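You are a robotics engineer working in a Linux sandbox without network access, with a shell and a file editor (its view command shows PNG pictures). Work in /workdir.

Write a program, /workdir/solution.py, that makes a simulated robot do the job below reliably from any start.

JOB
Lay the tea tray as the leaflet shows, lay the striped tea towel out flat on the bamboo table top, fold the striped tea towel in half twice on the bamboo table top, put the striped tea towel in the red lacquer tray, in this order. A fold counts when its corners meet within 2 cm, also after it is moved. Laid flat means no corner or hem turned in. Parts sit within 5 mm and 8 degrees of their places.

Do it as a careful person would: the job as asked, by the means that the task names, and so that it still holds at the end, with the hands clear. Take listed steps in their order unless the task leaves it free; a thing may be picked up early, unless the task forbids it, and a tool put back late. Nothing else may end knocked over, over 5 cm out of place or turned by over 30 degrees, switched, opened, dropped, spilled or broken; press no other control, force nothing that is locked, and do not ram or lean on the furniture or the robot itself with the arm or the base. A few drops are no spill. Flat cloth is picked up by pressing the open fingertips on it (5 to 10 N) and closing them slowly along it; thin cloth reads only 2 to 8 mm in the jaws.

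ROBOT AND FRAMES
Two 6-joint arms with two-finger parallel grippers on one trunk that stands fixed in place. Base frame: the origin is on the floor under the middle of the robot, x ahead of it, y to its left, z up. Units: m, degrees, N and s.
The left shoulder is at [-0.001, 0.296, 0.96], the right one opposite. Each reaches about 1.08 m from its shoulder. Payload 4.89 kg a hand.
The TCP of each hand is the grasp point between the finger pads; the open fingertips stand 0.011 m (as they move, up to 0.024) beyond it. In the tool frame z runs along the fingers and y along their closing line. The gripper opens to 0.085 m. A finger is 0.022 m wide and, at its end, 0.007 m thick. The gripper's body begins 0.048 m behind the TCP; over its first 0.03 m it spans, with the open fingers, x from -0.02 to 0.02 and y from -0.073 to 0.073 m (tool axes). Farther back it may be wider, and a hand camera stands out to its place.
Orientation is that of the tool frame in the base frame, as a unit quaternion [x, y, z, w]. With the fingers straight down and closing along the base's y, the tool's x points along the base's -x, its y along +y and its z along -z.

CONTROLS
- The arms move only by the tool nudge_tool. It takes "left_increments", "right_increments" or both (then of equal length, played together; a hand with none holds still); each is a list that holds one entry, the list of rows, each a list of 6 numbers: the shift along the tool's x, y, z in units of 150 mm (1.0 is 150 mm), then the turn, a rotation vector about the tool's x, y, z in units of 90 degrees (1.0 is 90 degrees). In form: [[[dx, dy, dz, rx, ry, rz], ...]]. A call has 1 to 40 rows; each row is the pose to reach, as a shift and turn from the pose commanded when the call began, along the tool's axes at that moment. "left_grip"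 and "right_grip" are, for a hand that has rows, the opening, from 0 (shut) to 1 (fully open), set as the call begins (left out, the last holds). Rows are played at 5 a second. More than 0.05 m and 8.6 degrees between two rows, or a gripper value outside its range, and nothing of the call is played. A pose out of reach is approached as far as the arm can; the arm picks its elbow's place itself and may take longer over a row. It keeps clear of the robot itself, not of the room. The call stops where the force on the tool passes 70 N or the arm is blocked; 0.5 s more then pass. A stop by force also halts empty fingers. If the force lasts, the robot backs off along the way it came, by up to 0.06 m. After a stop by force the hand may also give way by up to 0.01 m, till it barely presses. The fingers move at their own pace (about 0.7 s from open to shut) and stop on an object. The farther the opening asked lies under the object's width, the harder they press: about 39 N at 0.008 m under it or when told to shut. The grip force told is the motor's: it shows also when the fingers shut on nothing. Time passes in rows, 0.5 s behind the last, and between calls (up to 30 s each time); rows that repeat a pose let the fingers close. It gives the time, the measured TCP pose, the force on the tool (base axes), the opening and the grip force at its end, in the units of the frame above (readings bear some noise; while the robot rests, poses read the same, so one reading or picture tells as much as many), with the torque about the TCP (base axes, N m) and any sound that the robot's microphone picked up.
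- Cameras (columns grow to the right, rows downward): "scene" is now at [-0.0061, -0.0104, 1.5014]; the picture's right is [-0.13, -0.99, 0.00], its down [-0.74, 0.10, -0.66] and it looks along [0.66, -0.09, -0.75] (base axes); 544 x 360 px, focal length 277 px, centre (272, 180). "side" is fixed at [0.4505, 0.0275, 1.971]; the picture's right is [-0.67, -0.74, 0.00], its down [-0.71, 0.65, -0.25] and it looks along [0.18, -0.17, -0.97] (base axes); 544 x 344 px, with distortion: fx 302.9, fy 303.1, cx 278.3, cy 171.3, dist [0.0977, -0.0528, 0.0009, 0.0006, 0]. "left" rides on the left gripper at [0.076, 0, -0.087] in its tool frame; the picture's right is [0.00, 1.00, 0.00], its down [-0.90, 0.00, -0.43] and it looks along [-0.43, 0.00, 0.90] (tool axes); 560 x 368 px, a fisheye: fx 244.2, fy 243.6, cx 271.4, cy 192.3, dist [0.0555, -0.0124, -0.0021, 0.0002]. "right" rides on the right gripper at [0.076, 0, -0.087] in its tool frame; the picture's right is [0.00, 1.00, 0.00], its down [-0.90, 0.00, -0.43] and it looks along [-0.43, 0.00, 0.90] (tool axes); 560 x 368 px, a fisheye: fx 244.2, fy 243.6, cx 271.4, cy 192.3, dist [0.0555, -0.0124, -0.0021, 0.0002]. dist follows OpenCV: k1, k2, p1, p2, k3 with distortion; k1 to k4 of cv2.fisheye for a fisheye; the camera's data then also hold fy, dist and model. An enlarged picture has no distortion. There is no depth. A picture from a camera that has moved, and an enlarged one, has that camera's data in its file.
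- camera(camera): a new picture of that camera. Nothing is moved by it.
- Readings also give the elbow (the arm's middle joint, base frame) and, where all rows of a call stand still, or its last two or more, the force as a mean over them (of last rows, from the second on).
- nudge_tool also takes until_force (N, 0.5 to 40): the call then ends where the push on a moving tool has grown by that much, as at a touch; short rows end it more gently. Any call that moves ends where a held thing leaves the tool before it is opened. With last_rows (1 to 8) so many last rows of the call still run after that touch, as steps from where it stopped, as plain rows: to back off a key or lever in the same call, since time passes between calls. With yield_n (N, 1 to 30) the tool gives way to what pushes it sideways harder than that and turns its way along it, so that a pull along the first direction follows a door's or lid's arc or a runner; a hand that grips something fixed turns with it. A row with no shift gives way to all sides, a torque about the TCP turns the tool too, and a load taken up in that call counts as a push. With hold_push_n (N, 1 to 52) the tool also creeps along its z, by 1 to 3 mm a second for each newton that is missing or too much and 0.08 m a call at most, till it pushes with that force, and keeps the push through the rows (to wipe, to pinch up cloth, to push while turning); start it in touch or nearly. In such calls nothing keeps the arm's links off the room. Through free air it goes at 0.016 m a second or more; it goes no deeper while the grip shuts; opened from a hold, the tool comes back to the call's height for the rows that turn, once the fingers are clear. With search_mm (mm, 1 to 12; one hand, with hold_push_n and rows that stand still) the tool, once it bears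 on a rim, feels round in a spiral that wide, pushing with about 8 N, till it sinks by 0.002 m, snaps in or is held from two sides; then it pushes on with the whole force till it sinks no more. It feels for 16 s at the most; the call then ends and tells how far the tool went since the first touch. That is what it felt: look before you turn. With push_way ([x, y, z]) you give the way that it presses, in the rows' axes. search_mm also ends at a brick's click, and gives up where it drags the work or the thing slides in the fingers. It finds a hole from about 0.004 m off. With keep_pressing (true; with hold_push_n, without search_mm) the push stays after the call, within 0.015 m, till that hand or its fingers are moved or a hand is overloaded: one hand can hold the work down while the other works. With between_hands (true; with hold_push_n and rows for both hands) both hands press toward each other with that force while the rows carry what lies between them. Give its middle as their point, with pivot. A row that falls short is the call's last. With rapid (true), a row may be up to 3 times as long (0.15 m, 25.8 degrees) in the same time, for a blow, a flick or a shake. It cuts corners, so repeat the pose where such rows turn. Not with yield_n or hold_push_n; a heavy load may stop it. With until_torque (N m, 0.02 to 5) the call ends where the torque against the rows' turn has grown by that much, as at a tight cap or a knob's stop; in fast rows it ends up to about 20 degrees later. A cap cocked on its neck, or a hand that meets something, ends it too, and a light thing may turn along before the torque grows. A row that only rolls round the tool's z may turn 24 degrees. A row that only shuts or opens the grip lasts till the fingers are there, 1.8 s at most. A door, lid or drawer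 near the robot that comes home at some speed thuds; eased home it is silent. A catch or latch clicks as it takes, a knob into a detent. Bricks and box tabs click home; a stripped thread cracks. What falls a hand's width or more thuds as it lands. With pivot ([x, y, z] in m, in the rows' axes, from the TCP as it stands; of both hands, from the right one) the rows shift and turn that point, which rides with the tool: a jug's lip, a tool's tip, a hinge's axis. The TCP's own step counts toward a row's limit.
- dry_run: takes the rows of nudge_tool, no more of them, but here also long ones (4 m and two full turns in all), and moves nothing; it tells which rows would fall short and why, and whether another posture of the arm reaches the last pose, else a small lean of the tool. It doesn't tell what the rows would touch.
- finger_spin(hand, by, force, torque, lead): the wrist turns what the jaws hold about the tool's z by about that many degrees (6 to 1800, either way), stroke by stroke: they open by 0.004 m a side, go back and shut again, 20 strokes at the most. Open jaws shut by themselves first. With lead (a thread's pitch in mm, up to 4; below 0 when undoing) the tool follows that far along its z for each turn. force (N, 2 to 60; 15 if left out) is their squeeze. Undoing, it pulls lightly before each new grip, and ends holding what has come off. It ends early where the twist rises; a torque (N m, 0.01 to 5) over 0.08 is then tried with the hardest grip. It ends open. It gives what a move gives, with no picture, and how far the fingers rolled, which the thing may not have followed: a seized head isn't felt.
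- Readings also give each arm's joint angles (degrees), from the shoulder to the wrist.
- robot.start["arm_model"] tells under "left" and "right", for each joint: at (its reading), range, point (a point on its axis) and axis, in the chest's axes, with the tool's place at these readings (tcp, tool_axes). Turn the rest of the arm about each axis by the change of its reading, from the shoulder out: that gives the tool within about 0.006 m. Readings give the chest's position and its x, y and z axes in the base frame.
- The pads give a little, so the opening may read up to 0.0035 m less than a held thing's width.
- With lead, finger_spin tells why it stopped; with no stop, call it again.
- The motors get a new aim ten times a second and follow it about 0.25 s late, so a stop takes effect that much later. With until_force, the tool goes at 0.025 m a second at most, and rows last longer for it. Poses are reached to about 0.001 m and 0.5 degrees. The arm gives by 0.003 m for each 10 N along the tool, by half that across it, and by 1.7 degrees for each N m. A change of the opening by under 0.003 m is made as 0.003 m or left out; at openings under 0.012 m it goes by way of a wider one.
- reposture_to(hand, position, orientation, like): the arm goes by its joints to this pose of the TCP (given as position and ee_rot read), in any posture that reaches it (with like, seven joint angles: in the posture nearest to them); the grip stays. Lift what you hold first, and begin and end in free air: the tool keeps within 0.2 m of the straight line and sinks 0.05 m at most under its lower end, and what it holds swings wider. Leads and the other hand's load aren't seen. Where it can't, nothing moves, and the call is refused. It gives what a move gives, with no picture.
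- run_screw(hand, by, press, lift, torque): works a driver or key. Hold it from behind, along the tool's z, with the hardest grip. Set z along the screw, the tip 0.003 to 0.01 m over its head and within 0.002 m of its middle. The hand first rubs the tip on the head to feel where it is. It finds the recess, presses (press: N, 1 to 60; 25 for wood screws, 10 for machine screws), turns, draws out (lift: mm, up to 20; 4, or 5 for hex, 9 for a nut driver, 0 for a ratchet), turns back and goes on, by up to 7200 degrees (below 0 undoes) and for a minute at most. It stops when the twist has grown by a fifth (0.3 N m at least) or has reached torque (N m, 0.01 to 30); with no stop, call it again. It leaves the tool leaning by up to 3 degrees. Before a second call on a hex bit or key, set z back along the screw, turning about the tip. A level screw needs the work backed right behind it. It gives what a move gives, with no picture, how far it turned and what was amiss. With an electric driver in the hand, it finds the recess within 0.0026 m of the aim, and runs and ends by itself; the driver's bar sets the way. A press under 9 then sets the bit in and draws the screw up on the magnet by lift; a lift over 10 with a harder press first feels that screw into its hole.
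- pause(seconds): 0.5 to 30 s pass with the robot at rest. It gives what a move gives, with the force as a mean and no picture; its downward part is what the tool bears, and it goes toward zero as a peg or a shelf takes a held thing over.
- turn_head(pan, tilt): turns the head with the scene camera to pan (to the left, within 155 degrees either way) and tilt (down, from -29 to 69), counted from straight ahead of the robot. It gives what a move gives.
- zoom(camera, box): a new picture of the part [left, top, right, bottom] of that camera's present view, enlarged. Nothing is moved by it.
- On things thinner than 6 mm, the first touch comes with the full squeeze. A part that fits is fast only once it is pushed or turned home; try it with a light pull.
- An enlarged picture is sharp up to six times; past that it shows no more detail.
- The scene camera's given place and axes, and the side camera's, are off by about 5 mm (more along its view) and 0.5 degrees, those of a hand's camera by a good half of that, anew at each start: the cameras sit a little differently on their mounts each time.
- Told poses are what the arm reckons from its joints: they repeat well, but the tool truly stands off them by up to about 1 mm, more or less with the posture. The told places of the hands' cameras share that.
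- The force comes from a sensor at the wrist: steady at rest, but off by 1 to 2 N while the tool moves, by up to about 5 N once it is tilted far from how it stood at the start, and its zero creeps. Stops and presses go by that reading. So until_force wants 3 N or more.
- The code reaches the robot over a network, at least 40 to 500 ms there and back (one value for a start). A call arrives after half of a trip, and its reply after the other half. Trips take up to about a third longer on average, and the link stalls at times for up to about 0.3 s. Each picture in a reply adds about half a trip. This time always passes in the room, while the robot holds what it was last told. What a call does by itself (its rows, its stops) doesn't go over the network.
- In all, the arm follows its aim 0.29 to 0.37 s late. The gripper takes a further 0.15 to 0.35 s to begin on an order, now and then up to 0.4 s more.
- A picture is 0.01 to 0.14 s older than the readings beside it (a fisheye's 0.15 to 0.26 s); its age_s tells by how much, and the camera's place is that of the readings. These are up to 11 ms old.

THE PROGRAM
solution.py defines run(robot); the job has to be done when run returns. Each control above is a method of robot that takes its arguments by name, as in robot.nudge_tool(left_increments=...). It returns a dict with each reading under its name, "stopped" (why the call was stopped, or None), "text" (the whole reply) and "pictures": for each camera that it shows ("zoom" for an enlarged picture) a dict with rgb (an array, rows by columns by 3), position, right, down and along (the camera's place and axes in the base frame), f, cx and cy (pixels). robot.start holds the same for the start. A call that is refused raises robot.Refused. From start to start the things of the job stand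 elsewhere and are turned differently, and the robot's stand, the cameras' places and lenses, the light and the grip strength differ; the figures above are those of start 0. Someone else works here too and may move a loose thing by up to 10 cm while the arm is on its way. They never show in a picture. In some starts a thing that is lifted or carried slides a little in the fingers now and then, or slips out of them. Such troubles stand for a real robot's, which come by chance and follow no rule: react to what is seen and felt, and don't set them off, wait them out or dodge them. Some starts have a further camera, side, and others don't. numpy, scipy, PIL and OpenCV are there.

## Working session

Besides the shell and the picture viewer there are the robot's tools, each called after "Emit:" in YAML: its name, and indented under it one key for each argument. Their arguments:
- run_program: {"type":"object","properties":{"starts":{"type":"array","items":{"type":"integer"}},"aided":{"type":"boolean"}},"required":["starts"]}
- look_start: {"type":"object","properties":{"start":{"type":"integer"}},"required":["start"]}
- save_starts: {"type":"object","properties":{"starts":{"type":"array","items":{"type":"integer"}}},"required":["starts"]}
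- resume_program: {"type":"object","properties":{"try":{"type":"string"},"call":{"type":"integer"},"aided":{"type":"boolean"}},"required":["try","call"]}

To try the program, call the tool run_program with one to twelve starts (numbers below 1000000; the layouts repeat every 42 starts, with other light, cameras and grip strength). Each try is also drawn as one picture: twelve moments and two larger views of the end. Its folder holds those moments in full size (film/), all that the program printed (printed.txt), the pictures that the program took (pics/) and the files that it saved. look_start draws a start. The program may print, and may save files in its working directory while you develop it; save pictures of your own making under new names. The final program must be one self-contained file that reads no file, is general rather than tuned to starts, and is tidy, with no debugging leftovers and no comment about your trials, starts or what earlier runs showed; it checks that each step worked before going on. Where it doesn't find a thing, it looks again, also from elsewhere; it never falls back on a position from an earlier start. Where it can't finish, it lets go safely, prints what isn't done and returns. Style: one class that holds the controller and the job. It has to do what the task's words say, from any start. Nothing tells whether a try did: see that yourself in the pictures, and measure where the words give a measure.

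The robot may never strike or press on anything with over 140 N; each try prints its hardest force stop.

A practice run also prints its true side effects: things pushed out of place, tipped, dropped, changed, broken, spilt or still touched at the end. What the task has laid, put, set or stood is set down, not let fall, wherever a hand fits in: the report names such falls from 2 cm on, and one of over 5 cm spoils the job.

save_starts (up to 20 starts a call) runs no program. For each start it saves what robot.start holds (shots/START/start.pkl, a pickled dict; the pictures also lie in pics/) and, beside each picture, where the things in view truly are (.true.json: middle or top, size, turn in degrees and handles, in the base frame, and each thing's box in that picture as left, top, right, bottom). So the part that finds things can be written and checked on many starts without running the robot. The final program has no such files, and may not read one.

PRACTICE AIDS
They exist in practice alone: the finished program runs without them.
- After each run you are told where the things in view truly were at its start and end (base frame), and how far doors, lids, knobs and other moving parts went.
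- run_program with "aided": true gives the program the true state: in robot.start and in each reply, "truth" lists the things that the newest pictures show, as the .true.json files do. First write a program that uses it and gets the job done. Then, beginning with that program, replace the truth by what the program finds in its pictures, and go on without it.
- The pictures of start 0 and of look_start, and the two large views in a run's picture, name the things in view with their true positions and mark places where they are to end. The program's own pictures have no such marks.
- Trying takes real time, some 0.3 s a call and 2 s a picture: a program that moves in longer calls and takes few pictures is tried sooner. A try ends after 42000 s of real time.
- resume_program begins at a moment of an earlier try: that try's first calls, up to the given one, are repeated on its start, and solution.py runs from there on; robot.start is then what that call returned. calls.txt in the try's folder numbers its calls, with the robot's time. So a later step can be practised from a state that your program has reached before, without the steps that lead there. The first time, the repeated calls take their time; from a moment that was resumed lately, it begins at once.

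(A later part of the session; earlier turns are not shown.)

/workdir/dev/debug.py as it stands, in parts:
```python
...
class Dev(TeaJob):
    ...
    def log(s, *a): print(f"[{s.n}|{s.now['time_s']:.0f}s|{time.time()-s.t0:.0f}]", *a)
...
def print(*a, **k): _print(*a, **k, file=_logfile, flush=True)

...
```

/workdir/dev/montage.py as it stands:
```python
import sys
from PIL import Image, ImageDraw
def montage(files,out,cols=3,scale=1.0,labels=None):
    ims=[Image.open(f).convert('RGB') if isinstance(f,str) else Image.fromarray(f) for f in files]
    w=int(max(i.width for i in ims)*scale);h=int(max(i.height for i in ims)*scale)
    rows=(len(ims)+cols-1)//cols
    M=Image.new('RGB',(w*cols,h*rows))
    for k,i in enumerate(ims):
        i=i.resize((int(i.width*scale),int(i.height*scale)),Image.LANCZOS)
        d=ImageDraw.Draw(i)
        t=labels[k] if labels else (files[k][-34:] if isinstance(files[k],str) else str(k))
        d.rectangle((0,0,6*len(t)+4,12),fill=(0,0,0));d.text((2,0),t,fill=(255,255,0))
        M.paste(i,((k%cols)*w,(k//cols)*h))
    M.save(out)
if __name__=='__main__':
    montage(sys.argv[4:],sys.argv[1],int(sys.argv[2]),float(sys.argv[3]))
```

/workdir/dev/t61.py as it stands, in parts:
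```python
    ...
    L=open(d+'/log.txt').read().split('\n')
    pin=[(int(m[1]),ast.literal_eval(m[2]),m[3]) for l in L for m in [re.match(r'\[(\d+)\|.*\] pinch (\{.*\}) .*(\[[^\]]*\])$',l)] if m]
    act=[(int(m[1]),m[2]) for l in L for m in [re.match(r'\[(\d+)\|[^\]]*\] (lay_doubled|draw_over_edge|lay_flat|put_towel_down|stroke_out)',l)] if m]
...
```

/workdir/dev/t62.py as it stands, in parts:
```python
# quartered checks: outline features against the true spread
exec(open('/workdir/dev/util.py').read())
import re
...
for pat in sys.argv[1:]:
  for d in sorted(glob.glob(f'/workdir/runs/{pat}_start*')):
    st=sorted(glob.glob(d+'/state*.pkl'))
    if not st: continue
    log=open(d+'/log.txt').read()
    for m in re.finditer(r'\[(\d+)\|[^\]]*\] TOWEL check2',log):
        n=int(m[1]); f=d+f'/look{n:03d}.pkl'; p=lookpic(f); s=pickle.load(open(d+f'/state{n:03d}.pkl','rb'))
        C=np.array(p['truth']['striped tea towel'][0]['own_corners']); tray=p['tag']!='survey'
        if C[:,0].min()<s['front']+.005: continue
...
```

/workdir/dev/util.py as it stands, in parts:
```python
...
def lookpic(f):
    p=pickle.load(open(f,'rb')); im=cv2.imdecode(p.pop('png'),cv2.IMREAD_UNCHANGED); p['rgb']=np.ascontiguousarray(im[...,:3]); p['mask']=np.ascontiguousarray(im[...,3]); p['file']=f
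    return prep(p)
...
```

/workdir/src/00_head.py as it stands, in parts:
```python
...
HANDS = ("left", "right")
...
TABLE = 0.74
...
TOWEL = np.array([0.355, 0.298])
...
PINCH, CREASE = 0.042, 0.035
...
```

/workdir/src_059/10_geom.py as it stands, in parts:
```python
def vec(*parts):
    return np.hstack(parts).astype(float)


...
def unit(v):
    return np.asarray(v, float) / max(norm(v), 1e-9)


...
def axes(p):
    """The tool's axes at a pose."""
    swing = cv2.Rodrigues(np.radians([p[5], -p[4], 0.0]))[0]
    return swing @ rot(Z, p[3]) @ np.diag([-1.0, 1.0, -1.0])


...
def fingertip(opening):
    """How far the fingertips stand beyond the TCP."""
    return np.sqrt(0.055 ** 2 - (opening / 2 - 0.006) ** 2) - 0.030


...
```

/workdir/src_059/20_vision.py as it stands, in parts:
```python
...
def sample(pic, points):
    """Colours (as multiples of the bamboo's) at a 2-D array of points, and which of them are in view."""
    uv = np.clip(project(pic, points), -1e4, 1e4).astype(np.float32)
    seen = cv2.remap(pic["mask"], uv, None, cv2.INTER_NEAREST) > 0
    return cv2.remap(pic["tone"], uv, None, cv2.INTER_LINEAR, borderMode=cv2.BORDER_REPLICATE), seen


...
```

```bash
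cd /workdir; cat > dev/t63.py <<'EOF'
# fold 1: pinch centre against the middle stripe, and the outcome
exec(open('/workdir/dev/util.py').read())
import re,ast
def stripe_off(p,spot,way):
    across=vec(way[1],-way[0],0); across*=np.sign(across[0]); t=np.arange(-.02,.02,.0003)
    pts=vec(spot[:2],TABLE+.002)+t[:,None,None]*across+np.linspace(-.008,.008,9)[:,None]*vec(way,0)
    tone,_=sample(p,pts); r=tone[...,0].mean(1); w=np.clip(r-(r.min()+r.max())/2,0,None)
    return 1000*(w@t)/w.sum()
for pat in sys.argv[1:]:
  for d in sorted(glob.glob(f'/workdir/runs/{pat}_start*')):
    L=open(d+'/log.txt').read().split('\n'); last=None
    for i,l in enumerate(L):
        m=re.match(r'\[(\d+)\|.*\] TOWEL check0 (\[\[.*\]\])',l)
        if m: last=int(m[1]),np.array(ast.literal_eval(m[2])); pin=None
        m=re.match(r'\[(\d+)\|.*\] pinch (\{.*\}) .*(\[[^\]]*\])$',l)
        if m: pin=ast.literal_eval(m[2]),m[3],'retry' in l
        m=re.match(r'\[(\d+)\|.*\] TOWEL check1 (\[\[.*\]\])',l)
        if m and last and pin:
            C=np.array(ast.literal_eval(m[2])); p=lookpic(d+f'/look{last[0]:03d}.pkl'); T=np.array(p['truth']['striped tea towel'][0]['own_corners'])
            q={h:np.array(v) for h,v in pin[0].items()}; t={h:v[:3]+fingertip(CREASE)*axes(v)[:,2] for h,v in q.items()}; way=unit((t['left']-t['right'])[:2])
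            o=np.argsort(T[:,0]); near,far=o[:2],o[2:]; near=near[np.argsort(-T[near,1])]; far=far[np.argsort(-T[far,1])]
            e=(C[near]-C[far])[:,:2]; mid=(T[near]+T[far])/2
            print(d.split('/')[-1].replace('start',''),last[0],'stripe-pinch',['%.1f'%stripe_off(p,t[h],way) for h in HANDS],'mid-pinch',['%.1f'%(1000*(mid[k,0]-t[h][0])) for k,h in enumerate(HANDS)],'lean',[q[h][4:].round().astype(int).tolist() for h in HANDS],pin[1].replace('0.00',''),'R' if pin[2] else '','top-bottom',e.tolist()); last=None
EOF
python3 dev/t63.py 049 052 053 059 | sed "s/'//g; s/, / /g; s/lean \[\[0 0\] \[0 0\]\]//" | awk '{print}' 
```

```text
049_0 206 stripe-pinch [2.4 3.5] mid-pinch [-5.2 -2.3]  [25 32]  top-bottom [[-3 13] [1 7]]
049_0 455 stripe-pinch [4.7 0.8] mid-pinch [-1.3 -4.4]  [25 29]  top-bottom [[2 8] [2 11]]
049_10 297 stripe-pinch [1.7 3.0] mid-pinch [-1.2 3.1]  [2 33]  top-bottom [[0 6] [2 4]]
049_10 579 stripe-pinch [-1.8 -4.7] mid-pinch [6.6 2.9]  [24 24]  top-bottom [[7 -9] [2 -3]]
049_13 150 stripe-pinch [-5.2 -7.5] mid-pinch [-2.5 -5.5]  [29 33]  top-bottom [[3 -3] [-4 -2]]
049_13 447 stripe-pinch [2.6 2.0] mid-pinch [-3.9 -4.5]  [24 24]  top-bottom [[0 -2] [3 -2]]
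049_13 784 stripe-pinch [-4.6 -5.0] mid-pinch [-3.3 -3.5]  [29 33]  top-bottom [[2 10] [1 6]]
049_15 151 stripe-pinch [2.3 2.6] mid-pinch [-2.0 -3.3]  [24 24]  top-bottom [[1 5] [-1 5]]
049_15 386 stripe-pinch [-3.2 -5.5] mid-pinch [0.9 1.0]  [24 28]  top-bottom [[-9 -14] [5 -12]]
049_19 386 stripe-pinch [-5.5 -4.7] mid-pinch [4.0 1.1]  [31 29]  top-bottom [[8 -5] [2 1]]
049_19 619 stripe-pinch [4.6 3.3] mid-pinch [2.8 -1.7]  [29 24]  top-bottom [[-1 -5] [0 -9]]
049_19 765 stripe-pinch [3.8 2.4] mid-pinch [2.6 -0.6]  [29 24]  top-bottom [[3 9] [-12 11]]
049_2 166 stripe-pinch [-4.3 -5.5] mid-pinch [1.5 -1.4]  [24 24]  top-bottom [[4 -14] [3 -7]]
049_2 483 stripe-pinch [1.8 0.7] mid-pinch [-2.0 -2.7]  [24 36]  top-bottom [[3 8] [4 10]]
049_23 150 stripe-pinch [-5.5 -4.8] mid-pinch [-5.0 0.6]  [24 24]  top-bottom [[2 -9] [2 -8]]
049_23 287 stripe-pinch [-6.0 -6.3] mid-pinch [-5.7 -2.7]  [2 28]  top-bottom [[1 -3] [1 -3]]
049_23 424 stripe-pinch [-5.3 -5.4] mid-pinch [-4.3 -2.8]  [2 24]  top-bottom [[2 -9] [0 -6]]
049_23 569 stripe-pinch [-4.7 -6.0] mid-pinch [-2.0 -5.9]  [24 24]  top-bottom [[3 -9] [-1 -5]]
049_23 714 stripe-pinch [-4.7 -6.1] mid-pinch [-3.8 -4.2]  [2 24]  top-bottom [[4 -8] [1 -4]]
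049_23 868 stripe-pinch [2.3 3.8] mid-pinch [-6.5 0.5]  [2 24]  top-bottom [[-1 4] [3 0]]
049_28 161 stripe-pinch [-5.0 -4.1] mid-pinch [2.7 1.6]  [24 24]  top-bottom [[3 -5] [2 -3]]
049_28 386 stripe-pinch [7.1 6.5] mid-pinch [1.4 1.5]  [2 6]  top-bottom [[-2 -1] [2 -6]]
049_3 161 stripe-pinch [-4.3 -3.9] mid-pinch [0.2 1.0]  [24 24]  top-bottom [[5 -11] [0 -9]]
049_3 380 stripe-pinch [3.9 2.9] mid-pinch [-1.9 -0.3]  [24 24]  top-bottom [[1 4] [-1 3]]
049_4 215 stripe-pinch [3.6 1.8] mid-pinch [-1.3 -0.3]  [24 24]  top-bottom [[-1 -7] [4 -9]]
049_4 374 stripe-pinch [-3.5 -2.5] mid-pinch [2.0 0.0]  [24 24]  top-bottom [[0 0] [0 2]]
049_6 169 stripe-pinch [-6.2 -7.2] mid-pinch [-5.4 -1.6]  [25 25]  top-bottom [[1 -6] [2 -3]]
049_6 314 stripe-pinch [-4.7 -5.8] mid-pinch [-4.2 0.0]  [25 29]  top-bottom [[4 -5] [1 -6]]
049_8 150 stripe-pinch [4.2 3.7] mid-pinch [-5.0 -1.2]  [24 24]  top-bottom [[0 7] [0 7]]
049_8 354 stripe-pinch [3.6 2.1] mid-pinch [-4.5 -1.5]  [24 24]  top-bottom [[0 -8] [1 -7]]
052_11 161 stripe-pinch [-4.8 -6.0] mid-pinch [0.2 -0.5]  [24 24]  top-bottom [[3 -5] [3 -5]]
052_12 162 stripe-pinch [1.6 3.3] mid-pinch [-0.3 0.9]  [24 35]  top-bottom [[1 5] [-1 3]]
052_13 175 stripe-pinch [-4.4 -6.3] mid-pinch [-0.8 -2.5]  [24 53]  top-bottom [[3 -9] [5 -4]]
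052_23 161 stripe-pinch [-6.1 -4.8] mid-pinch [-4.8 -0.9]  [24 24]  top-bottom [[-17 -19] [1 -16]]
052_27 146 stripe-pinch [1.9 3.6] mid-pinch [-0.3 0.2]  [23 29]  top-bottom [[1 5] [0 6]]
052_31 223 stripe-pinch [-5.2 -6.9] mid-pinch [1.6 -5.3]  [24 24]  top-bottom [[5 -15] [2 -7]]
052_6 179 stripe-pinch [-6.0 -6.3] mid-pinch [-2.1 -1.0]  [25 25]  top-bottom [[6 -9] [0 -4]]
052_6 305 stripe-pinch [-3.5 -6.0] mid-pinch [-0.7 -0.6]  [29 25]  top-bottom [[4 -10] [3 -6]]
052_7 214 stripe-pinch [-3.0 -6.4] mid-pinch [0.0 -3.5]  [24 28]  top-bottom [[1 -5] [1 -7]]
052_8 177 stripe-pinch [2.7 4.4] mid-pinch [-3.2 -0.5]  [24 24]  top-bottom [[2 3] [0 3]]
053_42 208 stripe-pinch [-5.1 -3.6] mid-pinch [-0.6 -0.4]  [23 23]  top-bottom [[1 6] [2 9]]
053_43 180 stripe-pinch [1.2 3.5] mid-pinch [-0.4 -1.6]  [24 24]  top-bottom [[3 6] [3 8]]
053_44 162 stripe-pinch [-4.9 -4.7] mid-pinch [0.6 0.8]  [24 27]  top-bottom [[0 -5] [3 -5]]
053_46 229 stripe-pinch [4.6 2.2] mid-pinch [-3.4 -1.2]  [31 28]  top-bottom [[-1 -6] [2 -7]]
053_47 274 stripe-pinch [-5.5 -3.9] mid-pinch [4.7 6.1]  [24 27]  top-bottom [[4 -19] [22 -15]]
053_56 173 stripe-pinch [-5.6 -5.1] mid-pinch [0.4 1.9]  [27 31]  top-bottom [[8 -13] [4 -5]]
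053_60 150 stripe-pinch [-4.2 -4.2] mid-pinch [2.6 2.0]  [23 23]  top-bottom [[0 -7] [1 -1]]
059_110 612 stripe-pinch [2.9 8.4] mid-pinch [-0.3 -5.6]  [24 28]  top-bottom [[0 -3] [-28 -15]]
059_110 746 stripe-pinch [1.6 8.1] mid-pinch [-2.6 -3.8]  [24 28]  top-bottom [[-1 7] [-24 -11]]
059_136 162 stripe-pinch [-4.9 -5.1] mid-pinch [-2.1 -2.3]  [21 25]  top-bottom [[4 -5] [-4 -13]]
059_136 556 stripe-pinch [2.5 5.5] mid-pinch [-1.1 0.1]  [25 25]  top-bottom [[1 -4] [2 -4]]
059_136 704 stripe-pinch [3.6 5.1] mid-pinch [0.3 1.6]  [21 25]  top-bottom [[2 1] [3 2]]
059_141 356 stripe-pinch [-5.7 -6.2] mid-pinch [-0.6 -3.2]  [24 29]  top-bottom [[6 -11] [3 -5]]
059_141 678 stripe-pinch [-6.0 -0.2] mid-pinch [-5.0 0.3]  [24 35]  top-bottom [[2 7] [-1 6]]
059_145 150 stripe-pinch [1.9 2.8] mid-pinch [-2.6 -1.0]  [23 23]  top-bottom [[-4 17] [0 5]]
059_179 259 stripe-pinch [-6.3 -5.8] mid-pinch [-0.7 1.1]  [23 23]  top-bottom [[5 -11] [2 -9]]
059_179 413 stripe-pinch [-4.4 -6.1] mid-pinch [1.8 0.4]  [23 29]  top-bottom [[6 -10] [2 -7]]
059_188 234 stripe-pinch [1.2 1.3] mid-pinch [-6.0 -0.5]  [27 39]  top-bottom [[1 3] [5 5]]
059_199 263 stripe-pinch [4.5 3.6] mid-pinch [-0.3 1.2]  [29 29]  top-bottom [[1 -2] [1 -3]]
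059_199 477 stripe-pinch [-3.4 -4.7] mid-pinch [1.4 0.5]  [29 4]  top-bottom [[4 4] [0 9]]
059_199 631 stripe-pinch [6.8 1.9] mid-pinch [1.3 -2.4]  [29 24]  top-bottom [[0 -4] [1 -6]]
059_61 150 stripe-pinch [0.6 -7.1] mid-pinch [1.3 -6.2]  [29 23]  top-bottom [[-1 -5] [0 -6]]
059_84 161 stripe-pinch [-5.4 -5.5] mid-pinch [-0.8 -2.3]  [22 22]  top-bottom [[3 -11] [1 -7]]
059_84 431 stripe-pinch [3.8 2.3] mid-pinch [0.1 -1.7]  [22 22]  top-bottom [[5 -7] [4 -5]]
059_85 266 stripe-pinch [-4.5 -6.2] mid-pinch [-4.6 -3.1]  [21 25]  top-bottom [[1 -5] [1 -6]]
059_85 517 stripe-pinch [-3.9 -6.2] mid-pinch [-1.5 -2.2]  [21 21]  top-bottom [[5 -8] [3 -7]]
```

```bash
cd /workdir; wc -l src/*.py; cat src/00_head.py
```

```text
   74 src/00_head.py
  144 src/10_geom.py
  155 src/20_vision.py
  197 src/25_teavision.py
  190 src/30_clothvision.py
  158 src/40_ctrl.py
  319 src/50_tea.py
  503 src/60_cloth.py
    4 src/90_run.py
 1744 total
"""Lay the tea tray, then spread the tea towel, fold it twice and put it in the red tray."""
import contextlib

import cv2
import numpy as np
from scipy import ndimage, optimize
from scipy.spatial.transform import Rotation

X, Y, Z = np.eye(3)
HANDS = ("left", "right")
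OTHER = {"left": "right", "right": "left"}
SIDE = {"left": 1, "right": -1}
OPEN = 0.085
JOINT_MARGINS = np.array([(3, -3), (3, -3), (18, -5.5), (3, -3), (3, -3), (3, -3)])
TABLE = 0.74
LINK_RADII = np.array([0.07, 0.063, 0.055, 0.05])
WALL_MARGIN = 0.012
# The wrist has to stay ahead of this x or above this z, or it meets the trunk.
TRUNK = (0.25, 0.865)
SHOULDER_ROOM = 0.35
# A colour channel is overexposed above this value.
GLARE = 245

# The tea set. The tray's axes: x along its length toward the cups, y to the left of that.
TRAY_HALF, TRAY_TOP, RECESS_FLOOR = np.array([0.1125, 0.07]), 0.023, 0.018
RECESSES = np.array([(-0.0565, 0.0), (0.0495, -0.026), (0.018, 0.0335), (0.0805, 0.0335)])
RECESS_RADII = (0.0268, 0.0165, 0.0165, 0.0165)
# ring: radius and height of the edge that a part is measured by; grip: width and height of the place
# where it is held; low: how far down on it the fingers come; play: the room it has in its seat.
PARTS = {
    "teapot": {"radius": 0.033, "height": 0.055, "ring": (0.0204, 0.055), "grip": (0.066, 0.030),
               "low": 0.013, "play": 0.004},
    "lid": {"radius": 0.0245, "height": 0.028, "ring": (0.0248, 0.007), "grip": (0.0146, 0.025),
            "low": 0.015, "play": 0.002},
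    "cup": {"radius": 0.025, "height": 0.033, "ring": (0.0252, 0.033), "grip": (0.049, 0.032),
            "low": 0.013, "play": 0.003},
}
# Spout and handle as chains of balls: distance from the pot's axis, height, radius.
SPOUT = np.array([(32, 24, 6.5), (47, 30, 5.2), (56, 50, 3.5)]) / 1000
HANDLE = np.array([(-30, 41, 3.7), (-46, 44, 3.7), (-54, 39, 3.7), (-55, 28, 3.7),
                   (-50, 21, 3.7), (-33, 18, 3.7)]) / 1000
LID_SEAT = 0.048
# The leaflet's order: each part with its recess and its height over the table.
PLACES = (("teapot", 0, RECESS_FLOOR), ("lid", 0, RECESS_FLOOR + LID_SEAT),
          ("cup", 1, RECESS_FLOOR), ("cup", 2, RECESS_FLOOR), ("cup", 3, RECESS_FLOOR))
MAP_STEP = 0.0025
TRAVEL = TABLE + 0.15
GRIP_PLAY = 0.015
HOVER = 0.016
LEFT_REST = np.array([0.5, 0.25, 1.05, 0, 0, 0])

# The towel: length and width, and the openings that pinch it up and that start a fold.
TOWEL = np.array([0.355, 0.298])
HALVED, QUARTERED = TOWEL / (2, 1), TOWEL / 2
PINCH, CREASE = 0.042, 0.035
# How far an end juts over the table's edge; heading and lean of the fingers that take it; their yaw once it is turned.
JUT, SCOOP, TURNED = 0.025, {"left": (-86, 40), "right": (87, 45)}, {"left": -5, "right": -163}
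# The way of a finger under that end: how far inside the corner, how high over the table, and the opening.
SCOOPING = np.array([(-5, 0, 66), (-5, -33, 66), (23, -33, 66), (23, -6, 66),
                     (21, -4, 46), (20, -2, 28), (19, 1, 13), (19, 5, 0)]) / 1000
# The way of an end that is turned over: its share of the towel's length, its height, its share of the roll,
# how far each hand gives way to the other and how much more it leans, since a taut or twisted hem throws a pleat.
PAGE = ((0.06, 0.045, 0.1, 0.002, 12), (0.3, 0.1, 0.4, 0.004, 25), (0.5, 0.115, 0.55, 0.005, 27),
        (0.7, 0.09, 0.7, 0.004, 25), (0.95, 0.025, 0.95, 0.003, 5), (1, 0, 1, 0.001, 0))
# Fingertips that turn the towel on the table have to turn this much farther than it.
SLIP = 1.1
# The folded towel, drawn by a corner, swings about a point this far behind the fingers.
TRAILING = 0.125
# How far to the right each hand goes while it lays the towel down alone.
STREAK = {"left": 0.15, "right": 0.29}
VIEW_STEP = 0.0015
RED_TRAY, RED_FLOOR, RED_RIM = np.array([0.245, 0.215]), 0.004, 0.018
# The stages of the way along which cloth is laid out, and the fingers' lean at its end.
LAYING, BRUSH = np.array([0, 0.1, 0.25, 0.45, 0.65, 0.85, 1]), 35
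```

```bash
cd /workdir; cat src/60_cloth.py | head -520
```

```text
    # ---------------------------------------------------------------- handling cloth

    def rest(self, hand):
        spot = vec(self.front + 0.05, self.wall + 0.54 + 0.35 * SIDE[hand], 1.0)
        if norm(self.tip(hand) - spot) > 0.03:
            self.travel({hand: self.leaned(hand, spot)})

    def look_down(self, centre, height, radius):
        """An enlarged picture of a spot on the table, from the right camera that high over it."""
        self.rest("left")
        spot = vec(centre[0] + 0.076 - 0.1 * height, centre[1], TABLE + height - 0.1)
        self.travel({"right": self.leaned("right", spot)}, TABLE + 0.11, grip=OPEN)
        return self.look("right", vec(centre, TABLE), radius)

    def survey(self):
        """The towel as it lies; if it isn't on the free strip, it is sought round about."""
        for x, y in ((0.2, 0.03), (0.25, 0.22), (0.3, -0.15), (0.1, 0.1)):
            centre = vec(self.front + x, self.lane + y)
            view = towel_view(self.look_down(centre, 0.47, 0.31), centre, 0.31, self.front, self.back)
            if covered(view) > 0.08:
                return view
        raise RuntimeError("the towel was not found")

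    def find_red_tray(self):
        """Finds the red tray, and the middle of the free strip between it and the tea tray."""
        for x, y in ((0.22, 0.68), (0.15, 0.66), (0.3, 0.68), (0.22, 0.6)):
            centre = vec(self.front + x, self.wall + y)
            found = find_red_tray(self.look_down(centre, 0.45, 0.31), centre)
            if found:
                middle, turn = self.red_tray = found
                self.lane = (self.tray[1] + TRAY_HALF[0] + middle[1] - np.abs(towards(90 - turn)) @ RED_TRAY / 2) / 2
                return found
        raise RuntimeError("the red tray was not found")

    def obstacles(self):
        """How high things stand that the fingers must keep off; beyond the table's edge they can't press."""
        points = map_points()
        rim = np.abs(depth_in(self.red_tray, points) - 0.003) < 0.003
        low = np.maximum(RED_RIM * rim, 0.004 * (points[..., 0] < self.front - 0.012))
        return widened(np.maximum(self.fixtures(), TABLE + low), 0.007)

    def pinch_pose(self, hand, spot, ridge, yaw=0.0, tilt=0.0, opening=PINCH, askew=0):
        """The pose that pinches up a ridge with that heading, as near to a yaw and a tilt as can be, or None."""
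        ground, yaw = self.obstacles(), yaw + wrap(ridge - yaw, 180)
        swept = np.vstack([hand_hull(width) for width in np.linspace(0, opening, 3)])
        changes = [(turn, more) for turn in range(-askew, askew + 1, 15) for more in range(-40, 41, 10)
                   if abs(tilt + more) < 46 and abs(yaw + turn) < 170]
        for turn, more in sorted(changes, key=lambda change: np.hypot(1.5 * change[0], change[1])):
            lean = towards(yaw + turn) * (tilt + more)
            place = spot + towards(ridge) * 0.012 * abs(turn) / 45 + 0.008 * unit(lean)
            p = tip_pose(vec(place, TABLE + 0.002), yaw + turn, lean, opening)
            hull = p[:3] + swept @ axes(p).T
            if (hull[:, 2] > map_height(ground, hull)).all() and self.possible(hand, above(p, 0.03), opening):
                return p
        return None

    def corner_pose(self, hand, tip, along, inward, yaw):
        """The pose that pinches a ridge along one hem of a corner, or else in some other way."""
        for ridge, across in ((along, inward), (inward, along)):
            p = self.pinch_pose(hand, tip + 0.018 * ridge + 0.03 * across, heading(ridge), yaw)
            if p is not None:
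                return p
        return self.end_pose(hand, tip, unit(along + inward), yaw)

    def end_pose(self, hand, tip, inward, yaw):
        """The pose that gathers up an end of the towel, whatever its shape."""
        return self.pinch_pose(hand, tip + 0.028 * inward, heading(inward), yaw, 10, askew=45)

    def can_take(self, poses):
        return all(p is not None for p in poses.values()) and self.gap_between(poses) > 0.015

    def hover(self, poses, opening):
        if any(p is None for p in poses.values()):
            raise RuntimeError("the towel lies where the fingers can't get at it")
        self.travel({h: above(p, 0.03) for h, p in poses.items()}, TABLE + 0.1, grip=opening)

    def press(self, poses, force, **how):
        self.move({h: [above(p, 0.002)] for h, p in poses.items()}, speed=0.05)
        self.set_grip(poses, None, hold=6, hold_push_n=force, **how)

    def lift_off(self, hands, by=0.05 * Z, speed=0.1):
        self.move({h: [self.in_reach(h, self.shifted(h, by))] for h in hands}, speed)

    def ease_off(self, hands):
        """Lifts fingertips that have pressed on cloth, slowly, so that it doesn't cling to them."""
        self.lift_off(hands, 0.014 * Z, speed=0.007)
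        self.lift_off(hands, 0.03 * Z)

    def let_go(self, hands):
        self.set_grip(hands, 0.05, hold=4)
        self.lift_off(hands)

    def pinch(self, poses, opening=PINCH):
        """Presses the open fingertips on the cloth and shuts them along it; a hand that gets none tries again."""
        self.hover(poses, opening)
        empty = poses
        for _ in range(2):
            self.press(empty, 8)
            self.set_grip(empty, 0, hold=5, hold_push_n=8)
            empty = {h: p for h, p in empty.items() if h not in self.holding()}
            if not empty:
                return
            self.move({h: [above(p, 0.012)] for h, p in empty.items()}, speed=0.05, hold=1)
            self.set_grip(empty, opening, hold=3)
        self.let_go(poses)
        raise RuntimeError("the fingers got no hold of the towel")

    def holding(self):
        return [h for h in HANDS if 0.0008 < self.opening(h) < 0.018]

    def carry(self, paths, speed=0.2, **how):
        stopped = self.move(paths, speed, **how)
        if set(paths) - set(self.holding()):
            raise RuntimeError("the towel has left the fingers")
        if stopped and "until_force" not in how:
            raise RuntimeError(f"the towel was held up ({stopped})")

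    def side_by_side(self, track, span, yaws):
        return {h: [self.leaned(h, spot + SIDE[h] * span / 2 * Y, yaws[h], opening=0) for spot in track] for h in HANDS}

    def hang_taut(self, spot, longest, yaws):
        """Lifts the towel between both hands and draws it taut; tells how far apart they then are."""
        apart = self.tip("left") - self.tip("right")
        span = np.clip(norm(apart), 0.14, longest) - 0.015
        halfway = (apart + span * Y) / 2
        bulge = pose((span * unit(halfway) - halfway) / 2)
        self.carry({h: [lifted, (lifted + end) / 2 + SIDE[h] * bulge, end]
                    for h, (end,) in self.side_by_side([spot], span, yaws).items()
                    for lifted in [self.shifted(h, 0.05 * Z)]}, hold=2)
        self.carry(self.side_by_side([spot], longest, yaws), speed=0.008 + (longest - span) / 25, until_force=3.5)
        return self.tip("left")[1] - self.tip("right")[1] - 0.005

    def put_towel_down(self):
        """Lays whatever hangs in the fingers in a streak on the free strip, and lets go."""
        hands = self.holding()
        if not hands:
            return
        for hand in set(HANDS) - set(hands):
            self.let_go([hand])
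            self.rest(hand)
        middle = np.mean([self.tip(h) for h in hands], axis=0)
        depth = min(0.26, 0.71 - self.front) if "left" in hands else 0.26
        streak = -vec(depth, STREAK[hands[0]] if len(hands) == 1 else 0, 0)
        end = vec(self.front + 0.11, self.lane + 0.56 * streak[1], TABLE + 0.015)
        track = laying_track(end, unit(streak), norm(streak), 0)
        lifted = [vec(spot[:2], TABLE + (0.48 if len(hands) == 1 else 0.35)) for spot in (middle, track[0])]
        self.move({h: [self.leaned(h, spot + (self.tip(h) - middle) * (1, 1, 0), self.at(h)[3], opening=0)
                       for spot in (*lifted, *track)] for h in hands}, speed=0.15)
        self.let_go(hands)

    def recover(self, trouble):
        """Frees the hands after a step has failed, and looks for the red tray unless the towel hides it."""
        print(f"Taking the towel anew: {trouble}.")
        self.put_towel_down()
        with contextlib.suppress(RuntimeError):
            self.find_red_tray()

    # ---------------------------------------------------------------- spreading the towel

    def spread_towel(self, lying):
        """Looks at the towel and works on it, again and again till it lies flat; gives its corners."""
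        done = [lying]
        for _ in range(30):
            view = self.survey()
            sheet = lies_as(view, TOWEL, 0.012, 0.035)
            gaps = np.zeros(4) if sheet is None else corner_gaps(view, sheet)
            curled = np.flatnonzero(gaps > (max(0.0088, 0.0005 * len(done)) if done[-1] == "stroked" else 0.0052))
            if sheet is not None and len(curled) == 0:
                return sheet
            try:
                if done[-1] == "doubled":
                    self.put_leaflet_back(view)
                if len(curled) and done[-1] != "stroked":
                    done.append("stroked")
                    for k in curled:
                        self.stroke_out(sheet, k, gaps[k])
                else:
                    done.append(self.open_further(view, done, turn_over=len(curled) > 0))
            except RuntimeError as trouble:
                done.append("shaken")
                self.recover(trouble)
        raise RuntimeError("the towel would not lie flat")

    def put_leaflet_back(self, view):
        """If the towel has dragged the leaflet into the free strip, pushes its foot back to where it stood."""
        paper = view["points"][view["paper"] & (view["points"][..., 1] > self.lane - 0.13)]
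        if paper[:, 0].min(initial=np.inf) > self.back - 0.025:
            return
        foot = paper[paper[:, 0].argmin()]
        start, end = (self.leaned("right", vec(x, foot[1] - 0.025, TABLE + 0.006), opening=0)
                      for x in (foot[0] - 0.03, self.back - 0.008))
        self.hover({"right": start}, 0)
        self.go("right", start, end, until_force=8)
        self.lift_off(["right"], 0.04 * (Z - X))

    def open_further(self, view, done, turn_over):
        """Takes the towel by the best hold that it offers and lays it anew; tells how it was laid.
        The edge that trailed last is the cleanest; taken by its near edge, the towel is drawn in face down."""
        drawn = done[-1] == "drawn"
        ends = edge_ends(view, -X if drawn or turn_over else X) if lies_open(view) else None
        whole = ends and norm(ends["left"][0] - ends["right"][0]) > TOWEL[1] - (0.05 if drawn else 0.025)
        if whole and drawn:
            self.lay_flat(self.take_edge(ends))
            return "flat"
        if whole and done[-5:].count("flat") < 2:
            yaws = self.take_edge(ends)
        else:
            yaws = done[-1] == "doubled" and self.take_short_edge(view)
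        if yaws:
            self.draw_over_edge(yaws)
            return "drawn"
        if done[-1] == "doubled":
            ends_free = covered(view) > 0.56 and done[-2] != "doubled"
        else:
            ends_free = (done[-1] in ("heaped", "drawn") or done[-4:] == 2 * ["shaken", "trailed"]
                         or extent(view) > (0.38 if done[-1] == "folded" else 0.34))
        if ends_free and self.take_ends(view, slant=(0, 0.15, -0.15)[done.count("doubled") % 3]):
            self.lay_doubled()
            return "doubled"
        trailed = done[-1] in ("doubled", "shaken")
        if trailed:
            self.take_outermost(view, 45 if done[-1] == "shaken" else 90 * (-1) ** len(done), 0.01)
        else:
            self.take_top_layer(view)
        self.put_towel_down()
        return "trailed" if trailed else "shaken"

    def take_outermost(self, view, way, inset):
        """Pinches the towel with one hand, as far out toward a heading as can be, that far inside its outline."""
        depth = VIEW_STEP * ndimage.distance_transform_edt(view["towel"])
        cloth = view["points"][depth > min(inset, 0.8 * depth.max())][:, :2]
        for spot in cloth[np.argsort(-cloth @ towards(way))][::150]:
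            hand = "left" if spot[1] > self.lane + (0.23 if spot[0] < self.front + 0.15 else 0.15) else "right"
            p = self.pinch_pose(hand, spot, way, askew=90)
            if p is not None:
                self.rest(OTHER[hand])
                self.pinch({hand: p})
                return hand
        raise RuntimeError("the towel lies where it can't be pinched")

    def take_top_layer(self, view):
        """Pinches one layer alone if it can, so that the folds fall open when it is lifted."""
        for way in (135, 45, -45) if covered(view) > 0.4 else (45, 135, -45):
            if self.holding():
                self.let_go(self.holding())
            hand = self.take_outermost(view, way, 0.035)
            self.lift_off([hand], 0.03 * Z)
            if hand in self.holding() and self.opening(hand) < 0.0028:
                return

    def take_ends(self, view, slant):
        """Pinches two ends of the towel that lie far apart, whatever its shape; tells whether it could.
        The slant favours one diagonal, so that a hem that was caught doubled hangs free the next time."""
        line, own = outline(view)
        line = line[own & (line[:, 0] > self.front + 0.015)]
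        if len(line) == 0:
            return False
        pairs = [{h: end_of(view, line, SIDE[h] * towards(way)) for h in HANDS} for way in range(30, 166, 15)]
        spans = np.array([ends["left"][0] - ends["right"][0] for ends in pairs])
        for k in np.argsort(slant * spans[:, 0] - norm(spans), kind="stable"):
            turn = wrap(heading(spans[k]) - 90)
            poses = {h: self.end_pose(h, *pairs[k][h], np.clip(turn - 75 * SIDE[h], -100, 100)) for h in HANDS}
            if abs(turn) < 95 and self.can_take(poses):
                self.pinch(poses)
                return True
        return False

    def lay_doubled(self):
        """Lays the towel down doubled along the line between the hands, so that a corner trails."""
        yaws, depth = {h: -90 * SIDE[h] for h in HANDS}, TOWEL.prod() / norm(TOWEL)
        track = laying_track(vec(self.front + 0.07, self.lane, TABLE + 0.015), -X, depth, 0.05)
        span = self.hang_taut(track[0] + (-0.08, 0.06, 0.07), norm(TOWEL) - 0.03, yaws)
        # A wide span passes left of the tea tray, and ends right of a red tray that stands near the edge.
        back = np.interp(self.red_tray[0][0] - self.front, (0.22, 0.26), (2, 1))
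        aside = max(span / 2 - 0.16, 0) * (1 - back * LAYING ** 2)
        self.carry(self.side_by_side(track + np.outer(aside, Y), span, yaws), speed=0.15)
        self.let_go(HANDS)

    def take_short_edge(self, view):
        """Pinches a corner and the far end of its short edge; gives the yaws that square it up, or None."""
        for hand, tip, along, inward, end in short_edges(view):
            turn = wrap(-90 * SIDE[hand] - heading(along))
            yaws = {h: np.clip(-45 * SIDE[h] - turn, -70, 70) for h in HANDS}
            poses = {hand: self.corner_pose(hand, tip, inward, along, yaws[hand]),
                     OTHER[hand]: self.end_pose(OTHER[hand], *end, yaws[OTHER[hand]])}
            if abs(turn) < 110 and self.can_take(poses):
                self.pinch(poses)
                return {h: np.clip(p[3] + turn, -140, 140) for h, p in poses.items()}
        return None

    def take_edge(self, ends):
        """Pinches both corners of an edge; gives the hands' yaws that square it up."""
        poses = {h: self.corner_pose(h, *end, -89 * SIDE[h]) for h, end in ends.items()}
        self.pinch(poses)
        return {h: poses[h][3] + wrap(-90 * SIDE[h] - heading(end[1])) for h, end in ends.items()}

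    def draw_over_edge(self, yaws):
        """Lets the towel hang in front of the table and draws it in over the edge, which smooths it."""
        edge = vec(self.front, self.lane, TABLE)
        span = self.hang_taut(edge + (0.1, 0, 0.37), TOWEL[1] - 0.03, yaws)
        track = edge + [(-0.05, 0, 0.36), (-0.05, 0, 0.15), (0.06, 0, 0.04), (0.2, 0, 0.025), (0.345, 0, 0.015)]
        self.carry(self.side_by_side(track, span, yaws), speed=0.15)
        self.let_go(HANDS)

    def lay_flat(self, yaws):
        """Lays the towel out toward the robot, lets the held hem unroll over the table's edge and slides it in."""
        edge = vec(self.front, self.lane, TABLE)
        track = [*laying_track(edge + (0.04, 0, 0.02), -X, 0.3, 0.04), edge + (-0.008, 0, 0.018)]
        span = self.hang_taut(edge + (0.25, 0, 0.36), TOWEL[1] - 0.03, yaws)
        self.carry(self.side_by_side([track[0] + 0.03 * Z], span, yaws), speed=0.12, hold=3)
        self.carry(self.side_by_side(track, span, yaws), speed=0.15, hold=1)
        self.let_go(HANDS)
        poses = {h: self.leaned(h, edge + (0.34, 0.11 * SIDE[h], 0.001), -60 * SIDE[h], opening=0) - pose(0.09 * X)
                 for h in HANDS}
        self.hover(poses, 0)
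        self.press(poses, 5)
        room = min(0.08, self.back - self.front - 0.318)
        self.move({h: [self.shifted(h, room * X)] for h in HANDS}, speed=0.05, hold=2, hold_push_n=5)
        self.ease_off(HANDS)

    def stroke_out(self, sheet, k, gap):
        """Strokes a curled corner outward with the shut fingertips, while the other hand holds the towel down."""
        hand, other = HANDS if k > 1 else HANDS[::-1]
        outward = unit(unit(sheet[k] - sheet[k - 1]) + unit(sheet[k] - sheet[k - 3]))
        corner = self.leaned(hand, vec(sheet[k], TABLE + 0.0045), wrap(heading(outward) + 90, 180), opening=0)
        start, end = (corner - pose(vec(inside * outward, 0)) for inside in (0.022 + 2 * gap, 0.006))
        pin = self.leaned(other, vec(sheet[k - 2] + 0.06 * outward, TABLE + 0.001), -60 * SIDE[other], opening=0)
        self.hover({hand: start, other: pin}, 0)
        self.press({other: pin}, 7, keep_pressing=True)
        self.go(hand, start, speed=0.04, hold=2)
        self.go(hand, end, speed=0.02, hold=1)
        self.set_grip([hand], None, hold=6, hold_push_n=6)
        self.ease_off(HANDS)

    # ---------------------------------------------------------------- folding the towel

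    def first_fold(self, sheet):
        """Pinches the towel at both ends of its middle line and lifts it till the halves hang together.
        They are drawn in over the table's edge, behind fingertips that lean like a brush."""
        ends = {"left": sheet[2:].mean(0) + (0.003, 0), "right": sheet[:2].mean(0) + (0.0025, 0)}
        ridge = unit(ends["left"] - ends["right"])
        self.pinch({h: self.pinch_pose(h, ends[h] - 0.02 * SIDE[h] * ridge, heading(ridge), -90 * SIDE[h], 0, CREASE)
                    for h in HANDS}, CREASE)
        span, edge = norm(self.tip("left") - self.tip("right")) - 0.001, vec(self.front, self.lane, TABLE)
        track = ((0.18, 0.19, 0), (-0.06, 0.2, 0), (-0.06, 0.08, 0), (0.04, 0.035, 10), (0.12, 0.02, 25), (0.2, 0.006, BRUSH))
        paths = {h: [self.leaned(h, edge + (x, SIDE[h] * span / 2, z), -90 * SIDE[h], -lean * X[:2], 0)
                     for x, z, lean in track] for h in HANDS}
        self.carry({h: path[:2] for h, path in paths.items()}, speed=0.12, hold=3)
        self.carry({h: path[2:] for h, path in paths.items()}, speed=0.1)
        self.slip_off(HANDS, 0.03 * (Z + X))
        return self.folded(HALVED)

    def slide(self, spot, yaw, track):
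        """Presses the open left fingertips on the towel at a spot, and leads them through places and turns."""
        track = np.vstack([vec(spot, 0), track])
        for tilt in (0, 10, 20):
            path = [tip_pose(vec(x, y, TABLE + 0.005), yaw + turn, tilt * towards(yaw + turn), OPEN)
                    for x, y, turn in track]
            if all(self.possible("left", above(p, 0.03)) for p in path):
                break
        self.rest("right")
        self.hover({"left": path[0]}, OPEN)
        self.press({"left": path[0]}, 9)
        sunk = self.at("left")[2] - path[0][2]
        self.go("left", *(above(p, sunk) for p in path[1:]), speed=0.05, turn=25, hold=1, hold_push_n=9)
        self.ease_off(["left"])

    def turn_to_edge(self, sheet, size, sense, side):
        """Gives the folded towel a quarter turn, and slides it till its near end juts over the table's edge."""
        turn = SLIP * (90 + 90 * sense - heading(sheet[2:].sum(0) - sheet[:2].sum(0)))
        lengths = norm(sheet[[2, 3]] - sheet[[1, 0]])[::-sense, None]
        track = ((0.16, self.lane, 0.33), (0.18, self.lane, 0.67), (0.17, side, 1))
        self.slide(sheet.mean(0), -25 - 45 * sense, [(self.front + x, y, share * turn) for x, y, share in track])
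        sheet = self.folded(size, slack=0.03)
        for tolerance in (0.005, 0.007, 0.009):
            end, turn = sheet[[0, 3]].mean(0), 90 - heading(sheet[3] - sheet[0])
            self.slide(end + 0.07 * towards(-turn), -turn, [(self.front + 0.069 - JUT, side, turn)])
            sheet = self.folded(size, slack=0.04, blunt=0.04)
            # The jutting end droops, so its corners are reckoned from the far ones.
            sheet[[0, 3]] = sheet[[1, 2]] + lengths * unit(sheet[0] + sheet[3] - sheet[1] - sheet[2])
            if np.abs(sheet[[0, 3], 0] + JUT - self.front).max() < tolerance:
                return sheet
        raise RuntimeError("the towel would not come to lie at the table's edge")

    def scoop_poses(self, hand, side, best, leaning, lower=-1):
        """The poses that lead the lower finger down beside a jutting corner, under it, and up with it."""
        for lean, way in [(leaning - less, best - SIDE[hand] * off) for less in (0, 5) for off in range(0, 19, 2)]:
            # A hand that has to lean over the table keeps its knuckle above it.
            poses, deepest = [], -0.01 if abs(way) > 92 else -np.inf
            for inside, height, opening in SCOOPING:
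                spot = vec(self.front, side - inside * SIDE[hand], TABLE + max(height, deepest))
                p = pose(spot, way + 90 * lower, lean * towards(way))
                p = p - pose(axes(p) @ (0, lower * opening / 2, fingertip(opening)))
                hull = p[:3] + hand_hull(opening) @ axes(p).T
                lowest = hull[hull[:, 2] < TABLE + 0.003]
                poses.append(p + pose((self.front - 0.002 - lowest[:, 0].max()) * X))
            if all(self.possible(hand, p, PINCH) for p in [above(poses[0], 0.06), *poses]):
                return poses
        raise RuntimeError(f"the {hand} hand can't reach under the towel's end")

    def scoop(self, poses):
        """Takes jutting corners by their faces."""
        self.travel({h: way[0] for h, way in poses.items()}, TABLE + 0.1, grip=SCOOPING[0][2])
        for stage, (_, _, opening) in enumerate(SCOOPING[1:], 1):
            # Cloth that settles between the closing fingers may stop a move once.
            if all(self.move({h: [way[stage]] for h, way in poses.items()}, 0.05, grip=opening, hold=1 if opening else 3)
                   for _ in range(2)):
                raise RuntimeError("a hand was stopped at the table's edge")
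        if set(poses) - set(self.holding()):
            raise RuntimeError("the fingers missed the towel's end")

    def second_fold(self, sheet):
        """Takes one end of the towel by its corners and turns it over like a page."""
        sheet = self.turn_to_edge(sheet, HALVED[::-1], -1, self.lane + 0.04)
        corners = {"left": sheet[3], "right": sheet[0]}
        self.scoop({h: self.scoop_poses(h, corner[1], *SCOOP[h]) for h, corner in corners.items()})
        half, paths = (self.tip("left")[1] - self.tip("right")[1]) / 2 - 0.001, {}
        for hand, (way, lean) in SCOOP.items():
            start = self.tip(hand) - 0.003 * SIDE[hand] * Y
            end = vec(sheet[1:3].mean(0) + SIDE[hand] * half * unit(sheet[2] - sheet[1]), TABLE + 0.006)
            end[:2] += corners[hand][0] - start[0] + 0.001, 0.002
            held, last = vec(way - 90, lean * towards(way)), vec(TURNED[hand], 0, -BRUSH * SIDE[hand])
            paths[hand] = [self.leaned(hand, start + share * (end - start) + (0, -SIDE[hand] * slack, height), yaw, lean, 0)
                           for share, height, rolled, slack, flatter in PAGE
                           for yaw, *lean in [held + rolled * (last - held) - flatter * SIDE[hand] * Z]]
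        self.carry(paths, speed=0.1, hold=1)
        self.set_grip(HANDS, 0.02, hold=4)
        self.move({h: [self.shifted(h, (0, 0.032 * SIDE[h], 0.008))] for h in HANDS}, speed=0.05)
        return self.folded(QUARTERED[::-1])

    def slip_off(self, hands, by):
        """Opens the fingers just enough to leave a fold lying, and draws them away."""
        self.move({h: [self.shifted(h, 0.007 * Z)] for h in hands}, speed=0.01, grip=0.022, hold=4)
        self.lift_off(hands, by, speed=0.06)

    def folded(self, size, **tolerances):
        sheet = lies_as(self.survey(), size, **tolerances)
        if sheet is None:
            raise RuntimeError("the fold came out uneven")
        return sheet

    def put_in_tray(self, sheet):
        """Takes the folded towel where its corners meet and draws it low over the rim, so that it never hangs.
        It trails like a cart, and so comes square in the tray at the end of a pull along the diagonal."""
        sheet = self.turn_to_edge(sheet, QUARTERED, 1, self.lane)
        middle, turn = self.find_red_tray()
        self.rest("right")
        self.scoop({"left": self.scoop_poses("left", sheet[3, 1], -45, 40, lower=1)})
        yaw, goal = self.at("left")[3], vec(middle, TABLE) + rot(Z, turn) @ (0.05, 0.068, 0.013)
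        spots, swings = min((trailing_track(self.tip("left"), goal, turn + way) for way in range(38, 58, 2)),
                            key=lambda track: abs(track[1][-1] - turn + 87))
        path = [self.leaned("left", spot, yaw + swing, BRUSH * towards(yaw + swing - 90), 0)
                for spot, swing in zip(spots, swings)]
        self.carry({"left": path}, speed=0.06, turn=25, hold=1)
        self.slip_off(["left"], vec(0.025 * towards(turn + 45), 0.035))
        self.settle_in_tray()

    def settle_in_tray(self):
        """Sees that the towel lies folded within the tray, and slides it to the middle if it hangs over the rim."""
        for _ in range(3):
            middle = self.red_tray[0]
            pic = self.look_down(middle - (0, 0.08), 0.45, 0.25)
            view = towel_view(pic, middle, 0.2, self.front, height=RED_FLOOR + 0.004)
            sheet = lies_as(view, QUARTERED[::-1], over=(0.007, 0.012))
            if sheet is None:
                break
            middle, turn = self.red_tray = find_red_tray(pic, middle) or self.find_red_tray()
            if depth_in(self.red_tray, sheet).min() > -0.003:
                return
            spin = turn + 90 - heading(sheet[2:].sum(0) - sheet[:2].sum(0))
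            self.slide(sheet.mean(0), 0, [vec(middle + 0.008 * unit(middle - sheet.mean(0)), spin)])
        raise RuntimeError("the towel came to lie untidily in the tray")

    # ---------------------------------------------------------------- the job

    def put_towel_away(self):
        self.find_red_tray()
        for lying in ["heaped"] + 5 * ["folded"]:
            try:
                return self.put_in_tray(self.second_fold(self.first_fold(self.spread_towel(lying))))
            except RuntimeError as trouble:
                self.recover(trouble)
        raise RuntimeError("the towel would not stay neatly folded")

    def work(self):
        """Does the steps in their order; where one can't be finished, lets go and says what isn't done."""
        steps = (("finding the table and the tea tray", self.find_workplace, self.put_part_down),
                 ("laying the tea tray", self.lay_tea_tray, self.put_part_down),
                 ("spreading and folding the towel into the red tray", self.put_towel_away, self.put_towel_down),
                 ("seeing that the tea tray is still laid", self.lay_tea_tray, self.put_part_down))
        troubles = (RuntimeError, self.robot.Refused)
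        for number, (_, step, let_go) in enumerate(steps):
            try:
                step()
            except troubles as trouble:
                print(f"Stopped, as {trouble}. Not done: {'; '.join(name for name, _, _ in steps[number:])}.")
                with contextlib.suppress(*troubles):
                    let_go()
                break
        for hand in HANDS if self.tray is not None else ():
            with contextlib.suppress(*troubles):
                self.rest(hand)
```

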